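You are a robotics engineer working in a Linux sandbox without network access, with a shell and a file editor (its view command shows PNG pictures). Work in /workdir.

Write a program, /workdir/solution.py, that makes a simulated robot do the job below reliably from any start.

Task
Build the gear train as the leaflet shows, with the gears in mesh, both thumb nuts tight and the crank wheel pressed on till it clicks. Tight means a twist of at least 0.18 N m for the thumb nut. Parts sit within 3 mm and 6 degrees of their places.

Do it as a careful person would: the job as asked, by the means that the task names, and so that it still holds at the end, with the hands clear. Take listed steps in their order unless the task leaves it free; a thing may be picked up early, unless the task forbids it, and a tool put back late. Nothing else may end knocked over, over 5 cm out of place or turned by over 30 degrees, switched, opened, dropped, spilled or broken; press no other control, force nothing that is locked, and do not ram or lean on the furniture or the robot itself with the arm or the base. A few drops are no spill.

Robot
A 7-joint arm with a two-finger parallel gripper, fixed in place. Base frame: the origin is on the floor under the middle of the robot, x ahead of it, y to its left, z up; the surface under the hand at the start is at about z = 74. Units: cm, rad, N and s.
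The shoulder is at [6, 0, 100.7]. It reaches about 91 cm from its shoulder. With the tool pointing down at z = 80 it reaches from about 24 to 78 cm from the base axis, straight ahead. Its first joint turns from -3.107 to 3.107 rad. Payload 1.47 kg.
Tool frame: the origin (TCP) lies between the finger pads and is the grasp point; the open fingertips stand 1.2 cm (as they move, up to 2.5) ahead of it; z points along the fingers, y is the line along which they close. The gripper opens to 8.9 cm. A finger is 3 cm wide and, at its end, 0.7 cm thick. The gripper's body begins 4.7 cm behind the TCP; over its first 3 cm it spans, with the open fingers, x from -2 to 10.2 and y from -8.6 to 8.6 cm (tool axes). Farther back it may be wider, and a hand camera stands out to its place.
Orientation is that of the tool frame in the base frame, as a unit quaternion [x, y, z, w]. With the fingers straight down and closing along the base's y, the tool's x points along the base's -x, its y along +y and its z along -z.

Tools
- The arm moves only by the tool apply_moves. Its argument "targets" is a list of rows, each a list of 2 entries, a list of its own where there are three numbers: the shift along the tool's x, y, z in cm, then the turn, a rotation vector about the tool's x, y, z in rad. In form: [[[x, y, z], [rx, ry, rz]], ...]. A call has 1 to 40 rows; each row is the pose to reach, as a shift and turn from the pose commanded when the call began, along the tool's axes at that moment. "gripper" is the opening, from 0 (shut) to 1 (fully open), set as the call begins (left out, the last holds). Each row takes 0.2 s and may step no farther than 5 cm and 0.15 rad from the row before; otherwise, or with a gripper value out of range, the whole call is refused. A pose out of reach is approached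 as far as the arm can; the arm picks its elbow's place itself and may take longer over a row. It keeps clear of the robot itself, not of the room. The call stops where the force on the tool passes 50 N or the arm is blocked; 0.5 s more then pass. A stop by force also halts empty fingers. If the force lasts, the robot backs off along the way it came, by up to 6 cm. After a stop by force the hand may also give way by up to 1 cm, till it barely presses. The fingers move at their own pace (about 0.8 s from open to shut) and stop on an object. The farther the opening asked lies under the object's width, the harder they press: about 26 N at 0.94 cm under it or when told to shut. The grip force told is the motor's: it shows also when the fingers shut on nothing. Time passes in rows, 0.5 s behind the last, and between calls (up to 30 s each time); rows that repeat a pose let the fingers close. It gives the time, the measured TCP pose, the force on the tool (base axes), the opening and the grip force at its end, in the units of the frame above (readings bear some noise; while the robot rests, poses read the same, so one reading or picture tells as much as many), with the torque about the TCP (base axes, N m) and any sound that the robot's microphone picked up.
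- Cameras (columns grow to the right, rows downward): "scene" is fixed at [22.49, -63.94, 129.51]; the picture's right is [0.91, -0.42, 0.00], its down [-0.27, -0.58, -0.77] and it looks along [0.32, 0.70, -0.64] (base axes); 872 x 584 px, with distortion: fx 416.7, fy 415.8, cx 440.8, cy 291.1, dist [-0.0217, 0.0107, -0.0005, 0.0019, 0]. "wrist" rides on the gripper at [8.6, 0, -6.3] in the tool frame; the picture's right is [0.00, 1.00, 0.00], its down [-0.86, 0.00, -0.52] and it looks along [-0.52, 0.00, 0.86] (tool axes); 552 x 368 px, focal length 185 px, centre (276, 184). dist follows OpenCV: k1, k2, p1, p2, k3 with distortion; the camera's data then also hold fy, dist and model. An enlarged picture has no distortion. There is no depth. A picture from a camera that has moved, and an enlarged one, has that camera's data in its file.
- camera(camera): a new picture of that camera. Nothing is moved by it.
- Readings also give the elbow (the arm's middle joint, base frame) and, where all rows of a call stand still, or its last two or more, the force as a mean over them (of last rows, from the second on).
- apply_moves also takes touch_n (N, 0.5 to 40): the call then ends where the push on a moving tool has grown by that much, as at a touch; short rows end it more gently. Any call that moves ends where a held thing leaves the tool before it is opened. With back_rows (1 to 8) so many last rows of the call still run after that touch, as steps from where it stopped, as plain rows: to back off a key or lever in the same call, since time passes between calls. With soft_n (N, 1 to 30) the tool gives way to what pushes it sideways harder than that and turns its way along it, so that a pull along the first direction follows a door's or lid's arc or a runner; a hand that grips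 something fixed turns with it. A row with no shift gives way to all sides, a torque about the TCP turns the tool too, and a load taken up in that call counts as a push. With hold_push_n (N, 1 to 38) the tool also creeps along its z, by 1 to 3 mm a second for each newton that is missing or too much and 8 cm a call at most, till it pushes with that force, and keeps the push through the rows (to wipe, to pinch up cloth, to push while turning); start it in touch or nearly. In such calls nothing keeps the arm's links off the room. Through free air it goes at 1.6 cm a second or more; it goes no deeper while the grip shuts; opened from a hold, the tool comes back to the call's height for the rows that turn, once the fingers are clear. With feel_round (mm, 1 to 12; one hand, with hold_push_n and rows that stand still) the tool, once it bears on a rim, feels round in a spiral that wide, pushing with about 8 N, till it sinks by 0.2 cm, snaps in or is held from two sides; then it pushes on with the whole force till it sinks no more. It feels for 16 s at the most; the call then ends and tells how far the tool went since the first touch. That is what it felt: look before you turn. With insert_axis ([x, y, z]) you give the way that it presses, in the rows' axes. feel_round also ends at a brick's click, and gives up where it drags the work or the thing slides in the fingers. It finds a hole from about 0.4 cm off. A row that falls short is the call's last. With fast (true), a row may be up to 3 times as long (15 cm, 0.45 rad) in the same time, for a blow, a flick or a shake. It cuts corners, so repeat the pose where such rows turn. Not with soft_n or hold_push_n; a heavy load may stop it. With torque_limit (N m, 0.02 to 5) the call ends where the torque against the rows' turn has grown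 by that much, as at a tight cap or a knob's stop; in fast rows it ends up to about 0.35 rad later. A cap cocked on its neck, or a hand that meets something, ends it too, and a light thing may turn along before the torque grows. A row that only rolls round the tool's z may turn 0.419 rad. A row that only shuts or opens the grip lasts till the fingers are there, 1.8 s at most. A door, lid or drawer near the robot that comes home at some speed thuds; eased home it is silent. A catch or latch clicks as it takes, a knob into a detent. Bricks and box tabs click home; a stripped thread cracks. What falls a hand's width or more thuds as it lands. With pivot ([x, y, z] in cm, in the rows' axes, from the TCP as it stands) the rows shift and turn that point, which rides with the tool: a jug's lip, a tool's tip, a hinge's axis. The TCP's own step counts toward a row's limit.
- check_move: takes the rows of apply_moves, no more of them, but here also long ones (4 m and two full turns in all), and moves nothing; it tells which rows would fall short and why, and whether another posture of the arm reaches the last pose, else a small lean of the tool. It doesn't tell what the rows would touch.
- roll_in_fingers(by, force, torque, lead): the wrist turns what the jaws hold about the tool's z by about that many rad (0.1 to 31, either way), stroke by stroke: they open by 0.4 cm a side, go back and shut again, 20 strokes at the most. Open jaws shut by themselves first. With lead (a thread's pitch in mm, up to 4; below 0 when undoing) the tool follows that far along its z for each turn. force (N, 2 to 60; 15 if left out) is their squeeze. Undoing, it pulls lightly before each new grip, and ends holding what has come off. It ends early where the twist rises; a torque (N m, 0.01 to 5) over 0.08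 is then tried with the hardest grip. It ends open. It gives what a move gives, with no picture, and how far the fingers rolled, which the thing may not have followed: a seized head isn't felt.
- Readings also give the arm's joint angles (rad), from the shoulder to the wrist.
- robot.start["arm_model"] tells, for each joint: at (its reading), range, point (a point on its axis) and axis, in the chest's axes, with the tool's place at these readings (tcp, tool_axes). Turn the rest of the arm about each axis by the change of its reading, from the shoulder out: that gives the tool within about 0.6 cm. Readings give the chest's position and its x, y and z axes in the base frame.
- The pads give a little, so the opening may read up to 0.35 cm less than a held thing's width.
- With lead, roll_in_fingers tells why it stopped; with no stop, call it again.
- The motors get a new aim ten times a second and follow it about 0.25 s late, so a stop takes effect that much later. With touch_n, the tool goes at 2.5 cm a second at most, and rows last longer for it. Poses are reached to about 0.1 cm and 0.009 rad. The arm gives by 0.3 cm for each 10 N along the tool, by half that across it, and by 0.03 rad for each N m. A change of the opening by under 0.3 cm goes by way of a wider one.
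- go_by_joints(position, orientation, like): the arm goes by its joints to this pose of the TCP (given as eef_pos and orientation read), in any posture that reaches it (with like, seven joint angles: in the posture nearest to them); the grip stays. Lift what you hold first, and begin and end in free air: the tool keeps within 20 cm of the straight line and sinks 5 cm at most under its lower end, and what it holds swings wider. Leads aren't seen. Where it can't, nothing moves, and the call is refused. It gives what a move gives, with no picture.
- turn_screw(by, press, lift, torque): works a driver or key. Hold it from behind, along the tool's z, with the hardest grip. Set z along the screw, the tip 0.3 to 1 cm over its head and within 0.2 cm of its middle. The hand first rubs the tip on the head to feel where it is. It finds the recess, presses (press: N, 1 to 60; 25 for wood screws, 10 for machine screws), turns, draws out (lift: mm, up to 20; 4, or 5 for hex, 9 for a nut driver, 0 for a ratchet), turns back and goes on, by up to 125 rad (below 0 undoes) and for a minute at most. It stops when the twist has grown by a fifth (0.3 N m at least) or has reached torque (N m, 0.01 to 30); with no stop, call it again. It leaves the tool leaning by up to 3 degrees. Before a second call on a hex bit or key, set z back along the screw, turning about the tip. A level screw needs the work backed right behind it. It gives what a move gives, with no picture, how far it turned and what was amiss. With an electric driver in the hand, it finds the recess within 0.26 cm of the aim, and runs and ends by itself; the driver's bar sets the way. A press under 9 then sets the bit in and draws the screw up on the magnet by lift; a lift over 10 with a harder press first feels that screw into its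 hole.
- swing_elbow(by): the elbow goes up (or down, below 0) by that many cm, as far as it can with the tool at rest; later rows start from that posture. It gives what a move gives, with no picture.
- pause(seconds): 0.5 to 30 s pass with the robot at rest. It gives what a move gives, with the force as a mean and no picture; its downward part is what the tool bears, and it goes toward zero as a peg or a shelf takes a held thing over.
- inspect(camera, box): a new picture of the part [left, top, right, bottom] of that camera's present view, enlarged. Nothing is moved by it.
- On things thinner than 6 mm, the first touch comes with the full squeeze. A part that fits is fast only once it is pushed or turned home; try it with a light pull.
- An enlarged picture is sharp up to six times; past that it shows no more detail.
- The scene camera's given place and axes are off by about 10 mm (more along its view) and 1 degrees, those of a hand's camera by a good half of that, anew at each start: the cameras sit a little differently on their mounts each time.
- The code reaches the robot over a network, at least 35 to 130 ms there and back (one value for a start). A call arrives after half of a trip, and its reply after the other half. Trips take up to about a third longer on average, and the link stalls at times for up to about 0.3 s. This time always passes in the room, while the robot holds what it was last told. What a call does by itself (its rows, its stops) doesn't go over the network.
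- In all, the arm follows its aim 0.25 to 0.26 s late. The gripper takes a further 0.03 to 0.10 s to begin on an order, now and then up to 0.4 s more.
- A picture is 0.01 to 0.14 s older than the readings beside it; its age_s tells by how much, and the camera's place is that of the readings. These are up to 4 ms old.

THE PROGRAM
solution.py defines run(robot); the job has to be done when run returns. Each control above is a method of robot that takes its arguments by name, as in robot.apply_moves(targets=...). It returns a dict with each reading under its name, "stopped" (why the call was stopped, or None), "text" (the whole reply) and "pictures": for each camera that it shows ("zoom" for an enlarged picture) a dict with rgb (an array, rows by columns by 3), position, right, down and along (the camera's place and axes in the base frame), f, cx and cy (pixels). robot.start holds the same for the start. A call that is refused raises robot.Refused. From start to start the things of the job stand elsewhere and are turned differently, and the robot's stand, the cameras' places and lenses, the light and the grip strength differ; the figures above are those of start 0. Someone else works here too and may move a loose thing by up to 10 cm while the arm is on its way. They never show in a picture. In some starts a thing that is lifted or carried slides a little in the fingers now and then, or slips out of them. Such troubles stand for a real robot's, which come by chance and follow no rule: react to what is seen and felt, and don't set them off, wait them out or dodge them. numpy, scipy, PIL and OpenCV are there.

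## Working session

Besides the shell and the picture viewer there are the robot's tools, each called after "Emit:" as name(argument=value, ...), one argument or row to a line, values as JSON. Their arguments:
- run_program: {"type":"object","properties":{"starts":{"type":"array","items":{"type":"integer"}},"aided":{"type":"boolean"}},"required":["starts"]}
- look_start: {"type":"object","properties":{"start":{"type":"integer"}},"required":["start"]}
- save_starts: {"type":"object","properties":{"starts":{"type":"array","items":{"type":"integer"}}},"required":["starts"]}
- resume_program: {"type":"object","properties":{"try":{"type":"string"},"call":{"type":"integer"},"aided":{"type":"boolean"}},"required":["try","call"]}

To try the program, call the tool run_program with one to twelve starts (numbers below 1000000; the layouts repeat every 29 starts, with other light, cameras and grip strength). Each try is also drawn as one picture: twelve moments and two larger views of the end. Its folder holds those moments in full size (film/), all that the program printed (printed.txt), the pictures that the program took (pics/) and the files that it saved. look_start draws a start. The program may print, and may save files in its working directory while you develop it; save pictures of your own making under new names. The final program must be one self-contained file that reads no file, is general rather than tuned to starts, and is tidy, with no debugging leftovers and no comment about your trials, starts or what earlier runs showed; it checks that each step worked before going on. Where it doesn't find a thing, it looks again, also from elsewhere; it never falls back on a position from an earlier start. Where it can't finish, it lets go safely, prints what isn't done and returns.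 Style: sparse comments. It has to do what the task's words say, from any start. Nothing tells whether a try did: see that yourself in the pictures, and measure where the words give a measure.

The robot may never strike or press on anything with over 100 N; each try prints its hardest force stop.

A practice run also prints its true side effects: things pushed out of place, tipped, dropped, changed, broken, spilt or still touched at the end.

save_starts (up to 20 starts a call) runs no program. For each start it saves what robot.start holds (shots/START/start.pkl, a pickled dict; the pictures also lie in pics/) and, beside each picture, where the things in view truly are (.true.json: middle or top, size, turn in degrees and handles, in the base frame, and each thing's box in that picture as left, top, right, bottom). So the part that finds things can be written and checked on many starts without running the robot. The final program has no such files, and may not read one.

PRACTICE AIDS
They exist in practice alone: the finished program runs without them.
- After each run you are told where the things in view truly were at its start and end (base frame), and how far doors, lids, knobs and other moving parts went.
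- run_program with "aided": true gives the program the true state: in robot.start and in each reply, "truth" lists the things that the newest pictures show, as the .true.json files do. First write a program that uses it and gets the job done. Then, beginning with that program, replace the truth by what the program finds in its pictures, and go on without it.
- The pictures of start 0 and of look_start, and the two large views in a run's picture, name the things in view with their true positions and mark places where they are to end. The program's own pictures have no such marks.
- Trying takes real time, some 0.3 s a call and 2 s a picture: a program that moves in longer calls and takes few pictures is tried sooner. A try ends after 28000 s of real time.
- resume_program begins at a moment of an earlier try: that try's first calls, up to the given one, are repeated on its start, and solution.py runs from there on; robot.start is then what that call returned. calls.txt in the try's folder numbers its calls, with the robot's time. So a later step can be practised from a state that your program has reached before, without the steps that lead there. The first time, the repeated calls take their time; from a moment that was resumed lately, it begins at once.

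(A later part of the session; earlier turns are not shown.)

Emit:
run_program(
  starts=[10,8,2,9],
  aided=true,
)

```text
start 10: the program ran to its end; ended at 83 s after 94 calls; force stops 0; side effects: none; picture: runs/011_start10/film.png
truly, at the start (base frame, cm): short spacer middle [41.2, 11.3, 74.5], turned -116.0 degrees; long spacer middle [47.1, 8.3, 74.9], turned 1.0 degrees; drive pinion middle [71.5, 5.4, 76.7], turned -61.0 degrees; yellow double gear middle [42.5, 26.0, 74.9], turned -173.0 degrees; red double gear middle [61.0, 37.2, 75.3], turned -90.0 degrees; blue output gear middle [68.9, 37.2, 75.0], turned -85.0 degrees; bridge plate middle [62.0, -22.0, 74.8], turned -1.0 degrees; thumb nut middle [53.5, -13.0, 75.1], turned -93.0 degrees; thumb nut middle [69.8, -5.7, 74.7], turned 25.0 degrees; crank wheel middle [42.9, -4.6, 75.5], turned -26.0 degrees; gear tray middle [61.0, 33.0, 74.6], turned -90.0 degrees; gear train base middle [58.0, 8.0, 77.3], turned -90.0 degrees
truly, at the end (base frame, cm): short spacer middle [41.2, 11.3, 74.5], turned -116.0 degrees; long spacer middle [47.1, 8.3, 74.9], turned 1.0 degrees; drive pinion middle [71.5, 5.4, 76.7], turned -61.0 degrees; yellow double gear middle [42.5, 26.0, 74.9], turned -173.0 degrees; red double gear middle [61.0, 37.2, 75.3], turned -90.0 degrees; blue output gear middle [68.9, 37.2, 75.0], turned -85.0 degrees; bridge plate middle [62.0, -22.0, 74.8], turned -1.0 degrees; thumb nut middle [53.5, -13.0, 75.1], turned -93.0 degrees; thumb nut middle [69.8, -5.7, 74.7], turned 25.0 degrees; crank wheel middle [42.9, -4.6, 75.5], turned -26.0 degrees; fittings tray middle [62.0, -17.0, 74.6], turned -90.0 degrees; gear train base middle [58.0, 8.0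, 77.3], turned -90.0 degrees
2  0.05  0.83  2.41 -0.05  0.7   2.83] el [12.33, 0.18, 129.68] None t 57.5
move [45.1  8.3 89. ] [-0.09  0.1  -0.05] az 0.21 q7nom 2.8 q [-0.6  -0.19  0.8   2.42  0.18  0.86  2.67] el [6.7, 4.3, 130.23] None t 58.5
travel [68.5  5.4 89. ] [ 0.    0.01 -0.06] [0.001 0.004 0.002] az 0.09 q7nom 2.8 q [ 0.24  0.62 -0.21  1.42  0.13  1.12  2.72] el [27.12, 3.81, 121.65] None t 60.6
move [71.5  5.4 84. ] [-0.02  0.03 -0.04] az 0.08 q7nom 2.79 q [ 0.21  0.78 -0.19  1.28  0.16  1.09  2.71] el [29.99, 3.98, 117.88] None t 62.0
move [69.5  5.4 89. ] [-0.06 -0.05 -0.09] az 0.08 q7nom 2.8 q [ 0.23  0.65 -0.21  1.36  0.14  1.14  2.71] el [27.53, 4.03, 120.67] None t 63.1
travel [39.9 -4.6 89. ] [-0.06 -0.06 -0.04] [-0.    -0.    -0.001] az -0.13 q7nom 2.78 q [-0.85 -0.42  0.71  2.6   0.35  0.9   2.5 ] el [3.07, 8.69, 129.15] None t 65.3
move [42.9 -4.6 84. ] [-0.03 -0.06 -0.03] az -0.12 q7nom 2.79 q [-0.95 -0.16  0.84  2.57  0.19  0.69  2.65] el [8.81, 3.35, 130.13] None t 66.7
move [40.9 -4.6 89. ] [-0.08 -0.05  0.09] az -0.13 q7nom 2.79 q [-0.87 -0.39  0.72  2.57  0.33  0.9   2.52] el [3.7, 7.78, 129.59] None t 67.7
travel [66.8 -5.7 89. ] [-0.02 -0.03  0.02] [0.006 0.003 0.003] az -0.09 q7nom 2.79 q [ 0.03  0.55 -0.16  1.52  0.1   1.09  2.73] el [25.8, -0.32, 123.05] None t 69.7
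move [69.8 -5.7 84. ] [-0.01 -0.08 -0.1 ] az -0.09 q7nom 2.79 q [ 0.02  0.72 -0.15  1.4   0.11  1.04  2.73] el [29.1, -0.36, 119.21] None t 71.0
move [67.8 -5.7 89. ] [-0.04 -0.01 -0.16] az -0.09 q7nom 2.79 q [ 0.04  0.58 -0.17  1.47  0.1   1.1   2.73] el [26.28, -0.19, 122.39] None t 72.1
travel [ 50.5 -13.   89. ] [ 0.07  0.06 -0.05] [-0.  0.  0.] az -0.28 q7nom 2.78 q [ 0.23  0.09 -0.52  2.18  0.06  0.88  2.73] el [13.49, -0.8, 129.4] None t 74.4
move [ 53.5 -13.   84.4] [ 0.01  0.07 -0.03] az -0.27 q7nom 2.79 q [ 0.21  0.27 -0.49  2.12  0.18  0.79  2.66] el [18.71, 0.01, 127.8] None t 75.8
move [ 51.5 -13.   89. ] [-0.05  0.04  0.1 ] az -0.28 q7nom 2.78 q [ 0.24  0.12 -0.52  2.15  0.08  0.89  2.72] el [14.25, -0.9, 129.42] None t 76.9
travel [ 59. -22.  89.] [0.02 0.12 0.02] [0.    0.002 0.003] az -0.39 q7nom 2.77 q [-0.22  0.42 -0.2   1.71  0.09  1.01  2.7 ] el [22.21, -4.69, 125.67] None t 78.9
move [ 62.  -22.   84.4] [0.06 0.1  0.13] az -0.37 q7nom 2.78 q [-0.22  0.57 -0.18  1.62  0.12  0.96  2.71] el [25.66, -5.41, 122.34] None t 81.0
move [ 54.  -22.   92.4] [-0.06  0.12  0.16] az -0.43 q7nom 2.73 q [-0.21  0.23 -0.24  1.88  0.06  1.03  2.68] el [16.97, -3.72, 128.07] None t 82.5

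start 8: the program ran to its end; ended at 77 s after 94 calls; force stops 0; side effects: none; picture: runs/011_start8/film.png
truly, at the start (base frame, cm): short spacer middle [38.5, 15.4, 74.5], turned 161.0 degrees; long spacer middle [70.9, 5.1, 74.9], turned -142.0 degrees; drive pinion middle [77.2, 12.9, 76.7], turned -75.0 degrees; yellow double gear middle [44.0, 14.4, 74.9], turned 83.0 degrees; red double gear middle [41.1, 27.2, 74.9], turned 6.0 degrees; blue output gear middle [68.9, 27.2, 75.0], turned -85.0 degrees; bridge plate middle [61.1, -32.1, 74.8], turned -7.0 degrees; thumb nut middle [75.6, -13.3, 74.7], turned -94.0 degrees; thumb nut middle [59.8, -22.9, 75.1], turned -100.0 degrees; crank wheel middle [68.0, -23.8, 75.9], turned -165.0 degrees; gear tray middle [61.0, 23.0, 74.6], turned -90.0 degrees
truly, at the end (base frame, cm): long spacer middle [70.9, 5.1, 74.9], turned -142.0 degrees; drive pinion middle [77.2, 12.9, 76.7], turned -75.0 degrees; yellow double gear middle [44.0, 14.4, 74.9], turned 83.0 degrees; red double gear middle [41.1, 27.2, 74.9], turned 6.0 degrees; blue output gear middle [68.9, 27.2, 75.0], turned -85.0 degrees; bridge plate middle [61.1, -32.1, 74.8], turned -7.0 degrees; thumb nut middle [75.6, -13.3, 74.7], turned -94.0 degrees; thumb nut middle [59.8, -22.9, 75.1], turned -100.0 degrees; crank wheel middle [68.0, -23.8, 75.9], turned -165.0 degrees; fittings tray middle [61.6, -27.1, 74.6], turned -96.0 degrees; gear train base middle [58.0, -2.0, 77.3], turned -90.0 degrees
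6, 111.12] None t 56.4
move [75.2 12.9 89. ] [ 0.   -0.02 -0.04] az 0.18 q7nom 2.8 q [ 0.39  0.89 -0.41  1.02  0.38  1.2   2.63] el [30.38, 7.9, 115.23] None t 57.6
travel [67.9  5.1 89. ] [-0.08 -0.02 -0.06] [ 0.004 -0.001 -0.002] az 0.08 q7nom 2.8 q [ 0.22  0.58 -0.18  1.47  0.12  1.1   2.73] el [26.26, 3.52, 122.26] None t 58.9
move [70.9  5.1 84. ] [0.12 0.   0.05] az 0.08 q7nom 2.79 q [ 0.19  0.76 -0.17  1.32  0.14  1.07  2.72] el [29.56, 3.74, 118.28] None t 60.2
move [68.9  5.1 89. ] [ 0.02  0.   -0.01] az 0.08 q7nom 2.8 q [ 0.22  0.63 -0.19  1.4   0.12  1.13  2.72] el [27.09, 3.4, 121.49] None t 61.4
travel [ 72.6 -13.3  89. ] [-0.01  0.05 -0.04] [ 0.006  0.004 -0.002] az -0.2 q7nom 2.78 q [-0.04  0.75 -0.26  1.23  0.25  1.1   2.65] el [29.62, -2.35, 118.69] None t 62.4
move [ 75.6 -13.3  84. ] [-0.02  0.01 -0.1 ] az -0.19 q7nom 2.79 q [-0.06  0.94 -0.25  1.05  0.26  1.09  2.67] el [32.45, -2.9, 114.09] None t 63.8
move [ 73.6 -13.3  89. ] [ 0.1   0.09 -0.03] az -0.19 q7nom 2.79 q [-0.04  0.8  -0.27  1.15  0.25  1.13  2.66] el [30.56, -2.33, 117.59] None t 65.0
travel [ 56.8 -22.9  89. ] [-0.05 -0.02 -0.03] [ 0.002 -0.004 -0.001] az -0.42 q7nom 2.77 q [-0.26  0.37 -0.19  1.8   0.09  0.98  2.71] el [20.51, -4.86, 126.27] None t 66.6
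move [ 59.8 -22.9  84.4] [-0.02  0.05  0.01] az -0.4 q7nom 2.79 q [-0.25  0.52 -0.18  1.71  0.11  0.92  2.72] el [24.15, -5.62, 123.53] None t 68.0
move [ 57.8 -22.9  89. ] [ 0.04 -0.04  0.01] az -0.42 q7nom 2.78 q [-0.25  0.4  -0.2   1.75  0.09  1.    2.72] el [21.51, -4.94, 125.75] None t 69.1
travel [ 65.  -23.8  89. ] [ 0.05 -0.01  0.  ] [ 0.004  0.002 -0.001] az -0.38 q7nom 2.78 q [-0.21  0.66 -0.24  1.36  0.16  1.15  2.68] el [27.31, -5.6, 120.92] None t 70.3
move [ 68.  -23.8  84.4] [-0.01  0.02  0.01] az -0.37 q7nom 2.79 q [-0.22  0.81 -0.23  1.23  0.19  1.12  2.7 ] el [30.01, -6.77, 116.74] None t 71.7
move [ 66.  -23.8  89. ] [-0.07  0.04 -0.03] az -0.38 q7nom 2.78 q [-0.21  0.69 -0.25  1.31  0.18  1.17  2.69] el [27.63, -5.95, 119.89] None t 72.9
travel [ 58.1 -32.1  89. ] [-0.07 -0.06  0.05] [ 0.004  0.002 -0.002] az -0.55 q7nom 2.71 q [-0.43  0.55 -0.16  1.51  0.1   1.09  2.65] el [23.56, -9.09, 122.89] None t 74.0
move [ 61.1 -32.1  84.4] [-0.02 -0.02 -0.1 ] az -0.53 q7nom 2.74 q [-0.42  0.7  -0.15  1.4   0.12  1.04  2.67] el [26.62, -10.01, 119.78] None t 75.4
move [ 53.1 -32.1  92.4] [-0.02 -0.05 -0.02] az -0.6 q7nom 2.67 q [-0.43  0.38 -0.2   1.68  0.09  1.1   2.61] el [19.68, -7.63, 125.93] None t 77.0

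start 2: the program ran to its end; ended at 82 s after 94 calls; force stops 0; side effects: none; picture: runs/011_start2/film.png
truly, at the start (base frame, cm): short spacer middle [72.9, -1.3, 74.5], turned 150.0 degrees; long spacer middle [36.8, 6.4, 74.9], turned -139.0 degrees; drive pinion middle [40.9, 5.6, 76.7], turned -132.0 degrees; yellow double gear middle [53.1, 22.2, 75.3], turned -88.0 degrees; red double gear middle [42.1, 20.0, 74.9], turned -143.0 degrees; blue output gear middle [68.9, 22.2, 75.0], turned -85.0 degrees; bridge plate middle [54.7, -37.3, 74.8], turned 1.0 degrees; thumb nut middle [73.5, -6.7, 74.7], turned -131.0 degrees; thumb nut middle [71.5, 3.3, 74.7], turned -49.0 degrees; crank wheel middle [73.9, -18.3, 75.5], turned 171.0 degrees; fittings tray middle [54.6, -32.3, 74.6], turned -89.0 degrees
truly, at the end (base frame, cm): short spacer middle [72.9, -1.3, 74.5], turned 150.0 degrees; long spacer middle [36.8, 6.4, 74.9], turned -139.0 degrees; drive pinion middle [40.9, 5.6, 76.7], turned -132.0 degrees; yellow double gear middle [53.1, 22.2, 75.3], turned -88.0 degrees; red double gear middle [42.1, 20.0, 74.9], turned -143.0 degrees; blue output gear middle [68.9, 22.2, 75.0], turned -85.0 degrees; bridge plate middle [54.7, -37.3, 74.8], turned 1.0 degrees; thumb nut middle [73.5, -6.7, 74.7], turned -131.0 degrees; thumb nut middle [71.5, 3.3, 74.7], turned -49.0 degrees; crank wheel middle [73.9, -18.3, 75.5], turned 171.0 degrees; fittings tray middle [54.6, -32.3, 74.6], turned -89.0 degrees; gear train base middle [58.0, -7.0, 77.3], turned -90.0 degrees
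  0.73  2.48] el [5.08, 8.16, 128.98] None t 60.0
move [38.9  5.6 89. ] [ 0.31  0.22 -0.13] az 0.17 q7nom 2.8 q [-0.74 -0.54  0.89  2.6   0.51  0.96  2.4 ] el [-0.42, 11.24, 127.49] None t 61.0
travel [68.5  3.3 89. ] [ 0.03 -0.04 -0.08] [0.003 0.005 0.003] az 0.05 q7nom 2.79 q [ 0.17  0.61 -0.16  1.42  0.11  1.12  2.73] el [26.83, 2.71, 121.71] None t 63.1
move [71.5  3.3 84. ] [-0.08 -0.05 -0.03] az 0.05 q7nom 2.79 q [ 0.16  0.77 -0.16  1.3   0.12  1.08  2.72] el [29.75, 3.33, 118.16] None t 64.4
move [69.5  3.3 89. ] [-0.04 -0.1  -0.09] az 0.05 q7nom 2.79 q [ 0.18  0.64 -0.18  1.38  0.11  1.13  2.73] el [27.5, 2.92, 121.26] None t 65.6
travel [69.9 -1.3 89. ] [-0.02  0.06  0.02] [-0.002 -0.     0.002] az -0.02 q7nom 2.79 q [ 0.16  0.66 -0.26  1.35  0.18  1.15  2.7 ] el [27.89, 2.62, 120.61] None t 66.5
move [72.9 -1.3 84. ] [ 0.07 -0.1   0.01] az -0.02 q7nom 2.79 q [ 0.13  0.84 -0.25  1.19  0.2   1.13  2.7 ] el [31.36, 2.14, 116.3] None t 67.9
move [70.9 -1.3 89. ] [-0.13 -0.16 -0.16] az -0.02 q7nom 2.79 q [ 0.16  0.7  -0.27  1.29  0.18  1.18  2.69] el [29.06, 2.35, 119.55] None t 68.9
travel [70.5 -6.7 89. ] [-0.04 -0.07  0.  ] [-0.004 -0.     0.001] az -0.1 q7nom 2.79 q [ 0.09  0.71 -0.3   1.28  0.2   1.18  2.68] el [28.82, 0.56, 119.62] None t 69.9
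move [73.5 -6.7 84. ] [0.11 0.14 0.04] az -0.1 q7nom 2.79 q [ 0.06  0.89 -0.28  1.11  0.23  1.17  2.69] el [31.88, 0.45, 115.01] None t 71.2
move [71.5 -6.7 89. ] [-0.1   0.08 -0.01] az -0.1 q7nom 2.79 q [ 0.09  0.75 -0.3   1.22  0.21  1.21  2.68] el [29.82, 0.67, 118.76] None t 72.4
travel [ 70.9 -18.3  89. ] [0.04 0.15 0.03] [ 0.004 -0.002  0.   ] az -0.27 q7nom 2.78 q [-0.01  0.86 -0.48  1.06  0.38  1.29  2.61] el [31.03, -2.36, 116.18] None t 74.1
move [ 73.9 -18.3  84. ] [-0.15 -0.22  0.21] az -0.26 q7nom 2.79 q [-0.07  1.06 -0.45  0.85  0.4   1.31  2.64] el [33.82, -3.84, 110.95] None t 76.2
move [ 71.9 -18.3  89. ] [ 0.12 -0.11 -0.26] az -0.27 q7nom 2.78 q [-0.04  0.92 -0.47  0.96  0.39  1.33  2.62] el [31.9, -3.24, 114.4] None t 77.3
travel [ 51.7 -37.3  89. ] [-0.02  0.01  0.07] [ 0.002 -0.004  0.003] az -0.68 q7nom 2.44 q [-0.59  0.47 -0.12  1.64  0.07  1.04  2.4 ] el [20.66, -10.98, 124.24] None t 78.8
move [ 54.7 -37.3  84.4] [-0.15  0.09 -0.14] az -0.65 q7nom 2.47 q [-0.56  0.61 -0.11  1.57  0.08  0.98  2.42] el [23.51, -11.64, 121.95] None t 80.4
move [ 46.7 -37.3  92.4] [ 0.07  0.09 -0.04] az -0.74 q7nom 2.38 q [-0.6   0.31 -0.16  1.77  0.06  1.06  2.34] el [17.16, -8.71, 126.8] None t 81.8

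start 9: the program ran to its end; ended at 81 s after 94 calls; force stops 0; side effects: none; picture: runs/011_start9/film.png
truly, at the start (base frame, cm): short spacer middle [46.4, 1.5, 74.5], turned -145.0 degrees; long spacer middle [45.9, -3.4, 74.9], turned 162.0 degrees; drive pinion middle [51.6, 7.3, 76.7], turned 17.0 degrees; yellow double gear middle [46.4, 26.2, 74.9], turned -3.0 degrees; red double gear middle [49.2, 16.1, 74.9], turned 17.0 degrees; blue output gear middle [73.9, 27.2, 75.0], turned -85.0 degrees; bridge plate middle [67.0, -32.0, 74.8], turned -1.0 degrees; thumb nut middle [80.7, -10.2, 74.7], turned 130.0 degrees; thumb nut middle [47.7, -15.4, 74.7], turned 166.0 degrees; crank wheel middle [78.4, 1.3, 75.5], turned -107.0 degrees; gear train base middle [63.0, -2.0, 77.3], turned -90.0 degrees; gear tray middle [66.0, 23.0, 74.6], turned -90.0 degrees
truly, at the end (base frame, cm): short spacer middle [46.4, 1.5, 74.5], turned -145.0 degrees; long spacer middle [45.9, -3.4, 74.9], turned 162.0 degrees; drive pinion middle [51.6, 7.3, 76.7], turned 17.0 degrees; yellow double gear middle [46.4, 26.2, 74.9], turned -3.0 degrees; red double gear middle [49.2, 16.1, 74.9], turned 17.0 degrees; blue output gear middle [73.9, 27.2, 75.0], turned -85.0 degrees; bridge plate middle [67.0, -32.0, 74.8], turned -1.0 degrees; thumb nut middle [80.7, -10.2, 74.7], turned 130.0 degrees; thumb nut middle [47.7, -15.4, 74.7], turned 166.0 degrees; crank wheel middle [78.4, 1.3, 75.5], turned -107.0 degrees; fittings tray middle [67.0, -27.0, 74.6], turned -90.0 degrees; gear train base middle [63.0, -2.0, 77.3], turned -90.0 degrees
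] el [11.1, 0.35, 130.21] None t 55.9
move [44.4  1.5 89. ] [-0.01  0.13  0.08] az 0.04 q7nom 2.79 q [-0.9  -0.3   0.93  2.46  0.31  0.89  2.56] el [5.95, 6.9, 129.61] None t 56.9
travel [75.4  1.3 89. ] [ 0.01 -0.07  0.01] [-0.001  0.002 -0.002] az 0.02 q7nom 2.79 q [ 0.21  0.83 -0.34  1.1   0.31  1.16  2.64] el [30.87, 3.39, 117.01] None t 59.1
move [78.4  1.3 84. ] [-0.07  0.   -0.02] az 0.02 q7nom 2.79 q [ 0.15  1.03 -0.31  0.88  0.33  1.17  2.66] el [33.8, 2.79, 111.44] None t 60.5
move [76.4  1.3 89. ] [-0.09 -0.07 -0.01] az 0.02 q7nom 2.79 q [ 0.19  0.88 -0.34  1.02  0.32  1.19  2.65] el [31.29, 3.05, 115.56] None t 61.7
travel [42.9 -3.4 89. ] [ 0.   -0.04 -0.01] [ 0.001 -0.004  0.001] az -0.09 q7nom 2.79 q [-0.92 -0.33  0.81  2.51  0.31  0.88  2.54] el [5.39, 7.23, 129.66] None t 64.2
move [45.9 -3.4 84. ] [ 0.05 -0.13  0.06] az -0.09 q7nom 2.79 q [-1.03 -0.04  0.94  2.47  0.05  0.69  2.75] el [10.56, 0.62, 130.2] None t 65.6
move [43.9 -3.4 89. ] [ 0.   -0.02  0.08] az -0.09 q7nom 2.79 q [-0.95 -0.29  0.84  2.48  0.29  0.88  2.56] el [6.33, 6.45, 129.73] None t 66.6
travel [ 77.7 -10.2  89. ] [ 0.02 -0.02 -0.02] [ 0.    -0.001  0.001] az -0.14 q7nom 2.79 q [-0.01  0.78 -0.25  1.24  0.37  0.88  2.57] el [30.2, -1.83, 117.89] None t 68.7
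move [ 80.7 -10.2  84. ] [ 0.05 -0.09 -0.07] az -0.14 q7nom 2.79 q [-0.04  0.98 -0.23  1.04  0.38  0.88  2.58] el [33.16, -2.15, 113.04] None t 70.1
move [ 78.7 -10.2  89. ] [-0.01 -0.07  0.05] az -0.14 q7nom 2.79 q [-0.01  0.82 -0.25  1.17  0.37  0.91  2.57] el [31.05, -1.56, 116.79] None t 71.2
travel [ 44.7 -15.4  89. ] [-0.04 -0.04 -0.01] [-0.     0.    -0.003] az -0.38 q7nom 2.77 q [-0.67 -0.08  0.29  2.36  0.03  0.86  2.75] el [9.27, -0.58, 130.23] None t 73.5
move [ 47.7 -15.4  84. ] [-0.06 -0.07 -0.06] az -0.35 q7nom 2.79 q [-0.65  0.11  0.3   2.31 -0.05  0.72  2.83] el [13.33, -3.85, 129.29] None t 74.8
move [ 45.7 -15.4  89. ] [-0.02  0.   -0.01] az -0.37 q7nom 2.78 q [-0.66 -0.04  0.28  2.33  0.02  0.86  2.76] el [10.01, -1.19, 130.43] None t 75.8
travel [ 64. -32.  89.] [-0.03  0.02 -0.03] [-0.002  0.002  0.001] az -0.5 q7nom 2.65 q [-0.37  0.76 -0.22  1.18  0.16  1.22  2.57] el [27.8, -9.88, 118.27] None t 77.9
move [ 67.  -32.   84.4] [-0.06 -0.04 -0.01] az -0.48 q7nom 2.68 q [-0.37  0.93 -0.21  1.02  0.18  1.21  2.6 ] el [30.43, -10.62, 113.93] None t 79.2
move [ 59.  -32.   92.4] [0.11 0.02 0.17] az -0.54 q7nom 2.62 q [-0.35  0.56 -0.26  1.41  0.15  1.19  2.53] el [24.24, -8.31, 123.06] None t 80.6
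```

```bash
cd /workdir; head -36 runs/011_start10/printed.txt
```

```text
[ 0.459  0.037  0.176  1.941 -0.007  1.164 -2.505] [11.23, 3.62, 129.9]
travel [ 47.  27. 105.] [-0.01 -0.06  0.01] [-0.    -0.002  0.   ] az 0.58 q7nom -2.56 q [ 0.43  0.04  0.16  1.76 -0.    1.34 -2.56] el [11.65, 3.05, 129.97] None t 1.1
t: 1.1
eef_pos: [46.99, 26.94, 105.01]
orientation: [0.0, 1.0, 0.0, 0.001]
force: [-0.7, -0.2, 0.9]
torque: [-0.02, -0.01, 0.0]
finger_gap: 8.87
finger_force: 0.1
joint angles: [0.429, 0.037, 0.155, 1.759, -0.005, 1.344, -2.555]
elbow: [11.65, 3.05, 129.97]
chest position: [0.01, 0.02, 100.7]
chest axes: [[1.0, 0.0, 0.0], [0.0, 1.0, 0.0], [0.0, 0.0, 1.0]]
move [ 47.  27. 105.] [-0.03 -0.04 -0.01] az 0.58 q7nom -2.56 q [ 0.43  0.04  0.16  1.76 -0.01  1.35 -2.55] el [11.33, 3.44, 129.69] None t 2.0
travel [ 47.   0. 105.] [ 0.01  0.03 -0.01] [ 0.    -0.002  0.001] az 0.0 q7nom 2.88 q [-0.4  -0.25  0.35  2.05  0.09  1.33  2.8 ] el [4.39, 2.71, 130.16] None t 9.3
move [ 47.   0. 105.] [ 0.01  0.03 -0.02] az 0.0 q7nom 2.88 q [-0.39 -0.25  0.35  2.05  0.09  1.33  2.8 ] el [4.39, 2.71, 130.16] None t 10.3
travel [ 47. -27. 105.] [0.05 0.21 0.05] [ 0.002 -0.002  0.004] az -0.58 q7nom 2.56 q [-0.63  0.04  0.05  1.76  0.    1.35  2.56] el [11.25, -3.41, 129.68] None t 12.9
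move [ 47. -27. 105.] [-0.03 -0.05  0.06] az -0.58 q7nom 2.56 q [-0.63  0.04  0.04  1.76  0.    1.35  2.56] el [11.23, -3.55, 129.78] None t 14.7
travel [58.1  8.8 86.8] [ 0.03 -0.01 -0.07] [-0.002  0.002 -0.003] az 0.17 q7nom 2.96 q [ 0.49  0.32 -0.35  1.95  0.14  0.89  2.87] el [19.27, 4.86, 126.98] None t 17.2
travel [56.  10.5 85.8] [ 0.   -0.04  0.  ] [-0.003 -0.    -0.003] az 0.21 q7nom 1.78 q [ 0.37  0.27 -0.18  2.03  0.06  0.84  1.74] el [18.4, 3.81, 127.54] None t 19.3
travel [56.  14.7 94.1] [-0.03 -0.02  0.  ] [0.007 0.002 0.001] az 0.29 q7nom 1.86 q [ 0.59  0.31 -0.19  1.73 -0.3   1.27  2.09] el [17.97, 6.83, 126.88] None t 20.6
travel [59.3  8.  89.3] [ 0.07  0.04 -0.02] [-0.002 -0.005  0.   ] az 0.15 q7nom 0.15 q [ 0.06  0.56  0.09  1.46 -0.01  1.43  0.15] el [26.03, 1.25, 122.78] None t 23.7
travel [56.   5.5 85.8] [ 0.03 -0.02  0.04] [-0.004 -0.001  0.003] az 0.11 q7nom -1.46 q [-0.03  0.25  0.14  2.06 -0.05  0.83 -1.43] el [18.51, 0.57, 127.8] None t 26.3
travel [56.  15.1 96. ] [ 0.02 -0.01  0.01] [ 0.002 -0.002 -0.003] az 0.29 q7nom -1.28 q [ 0.45  0.26 -0.06  1.74 -0.24  1.26 -1.09] el [17.17, 5.1, 127.59] None t 27.7
travel [ 54. -22. 104.] [-0.01  0.03  0.01] [-0.003  0.001  0.   ] az -0.43 q7nom 0.0 q [-0.34  0.03 -0.09  1.85 -0.    1.09 -0.  ] el [11.3, -2.61, 129.7] None t 30.5
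travel [ 54.  22. 104.] [-0.04  0.16 -0.02] [-0.003 -0.002 -0.003] az 0.43 q7nom 0.0 q [ 0.11  0.03  0.33  1.85 -0.02  1.09  0.02] el [11.76, 2.25, 129.81] None t 32.7
move [52. 22. 89.] [0.   0.03 0.17] az 0.45 q7nom 0.02 q [ 0.13  0.12  0.32  2.19 -0.07  0.67  0.07] el [14.4, 2.75, 129.23] None t 35.3
travel [58.  37.2 89. ] [ 0.02  0.02 -0.01] [-0.002  0.004  0.001] az 0.62 q7nom 2.82 q [ 0.72  0.66 -0.14  1.34  0.1   1.15  2.77] el [22.99, 13.98, 120.68] None t 39.0
move [61.  37.2 84.4] [ 0.12 -0.19 -0.01] az 0.59 q7nom 2.79 q [ 0.68  0.81 -0.14  1.23  0.11  1.12  2.73] el [25.84, 15.07, 117.33] None t 41.2
move [59.  37.2 89. ] [ 0.03 -0.09 -0.05] az 0.61 q7nom 2.81 q [ 0.71  0.69 -0.15  1.29  0.1   1.17  2.75] el [23.73, 14.22, 120.06] None t 42.4
travel [65.9 37.2 89. ] [ 0.04  0.03 -0.05] [-0.001  0.002  0.004] az 0.56 q7nom 2.81 q [ 0.74  0.79 -0.33  1.21  0.36  1.01  2.62] el [25.16, 15.11, 117.44] None t 43.4
move [68.9 37.2 84.4] [-0.11  0.07 -0.11] az 0.53 q7nom 2.79 q [ 0.69  0.95 -0.3   1.06  0.38  1.    2.6 ] el [27.69, 15.93, 113.37] None t 44.8
move [66.9 37.2 89. ] [-0.04 -0.03 -0.08] az 0.55 q7nom 2.81 q [ 0.73  0.82 -0.32  1.15  0.36  1.03  2.62] el [25.72, 15.46, 117.23] None t 46.0
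travel [39.5 26.  89. ] [ 0.   -0.01 -0.01] [-0.002 -0.001 -0.   ] az 0.66 q7nom 2.83 q [ 0.26 -0.05  0.39  2.33  0.02  0.86  2.82] el [8.53, 2.62, 130.19] None t 48.1
move [42.5 26.  84. ] [-0.1  -0.08  0.13] az 0.62 q7nom 2.79 q [ 0.25  0.12  0.37  2.3  -0.07  0.73  2.84] el [14.0, 3.82, 128.99] None t 49.5
move [40.5 26.  89. ] [-0.06  0.04 -0.03] az 0.65 q7nom 2.82 q [ 0.26 -0.02  0.39  2.3   0.01  0.86  2.82] el [9.5, 2.95, 129.96] None t 50.7
```

```bash
cd /workdir; cat > dev/data.py <<'E'
import pickle, numpy as np, cv2
RUNS={12:'009_start12',5:'009_start5',41:'010_start41',7:'010_start7',10:'011_start10',8:'011_start8',2:'011_start2',9:'011_start9'}
def load(k):
    shots,things=pickle.load(open(f'/workdir/runs/{RUNS.get(k,k)}/shots.pkl','rb'))
    for P in shots: P['rgb']=cv2.imdecode(P['rgb'],1)
    return shots,things
def mont(ims,cols,out,W=None):
    W=W or 1950//cols; H=int(W*ims[0].shape[0]/ims[0].shape[1])
    M=np.zeros((H*((len(ims)+cols-1)//cols),W*cols,3),np.uint8)
    for k,i in enumerate(ims): M[k//cols*H:k//cols*H+H,k%cols*W:k%cols*W+W]=cv2.resize(i,(W,H),interpolation=cv2.INTER_AREA)
    cv2.imwrite(out,M[...,::-1])
E
cd dev; python - <<'E'
from data import *
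S,_=load(12); S5,_=load(5)
ims=[P['rgb'] for P in S if P['tag']=='survey'][:12]+[P['rgb'] for P in S5 if P['tag']=='survey'][6:12]+[P['rgb'] for P in S if P['tag']=='cal']
mont(ims,6,'../pics/a.png')
ims=[P['rgb'] for P in S if P['tag'][:5]=='hover']+[P['rgb'] for P in S5 if P['tag'][:5]=='hover']
mont(ims,5,'../pics/b.png')
E
```

```text
(no output)
```

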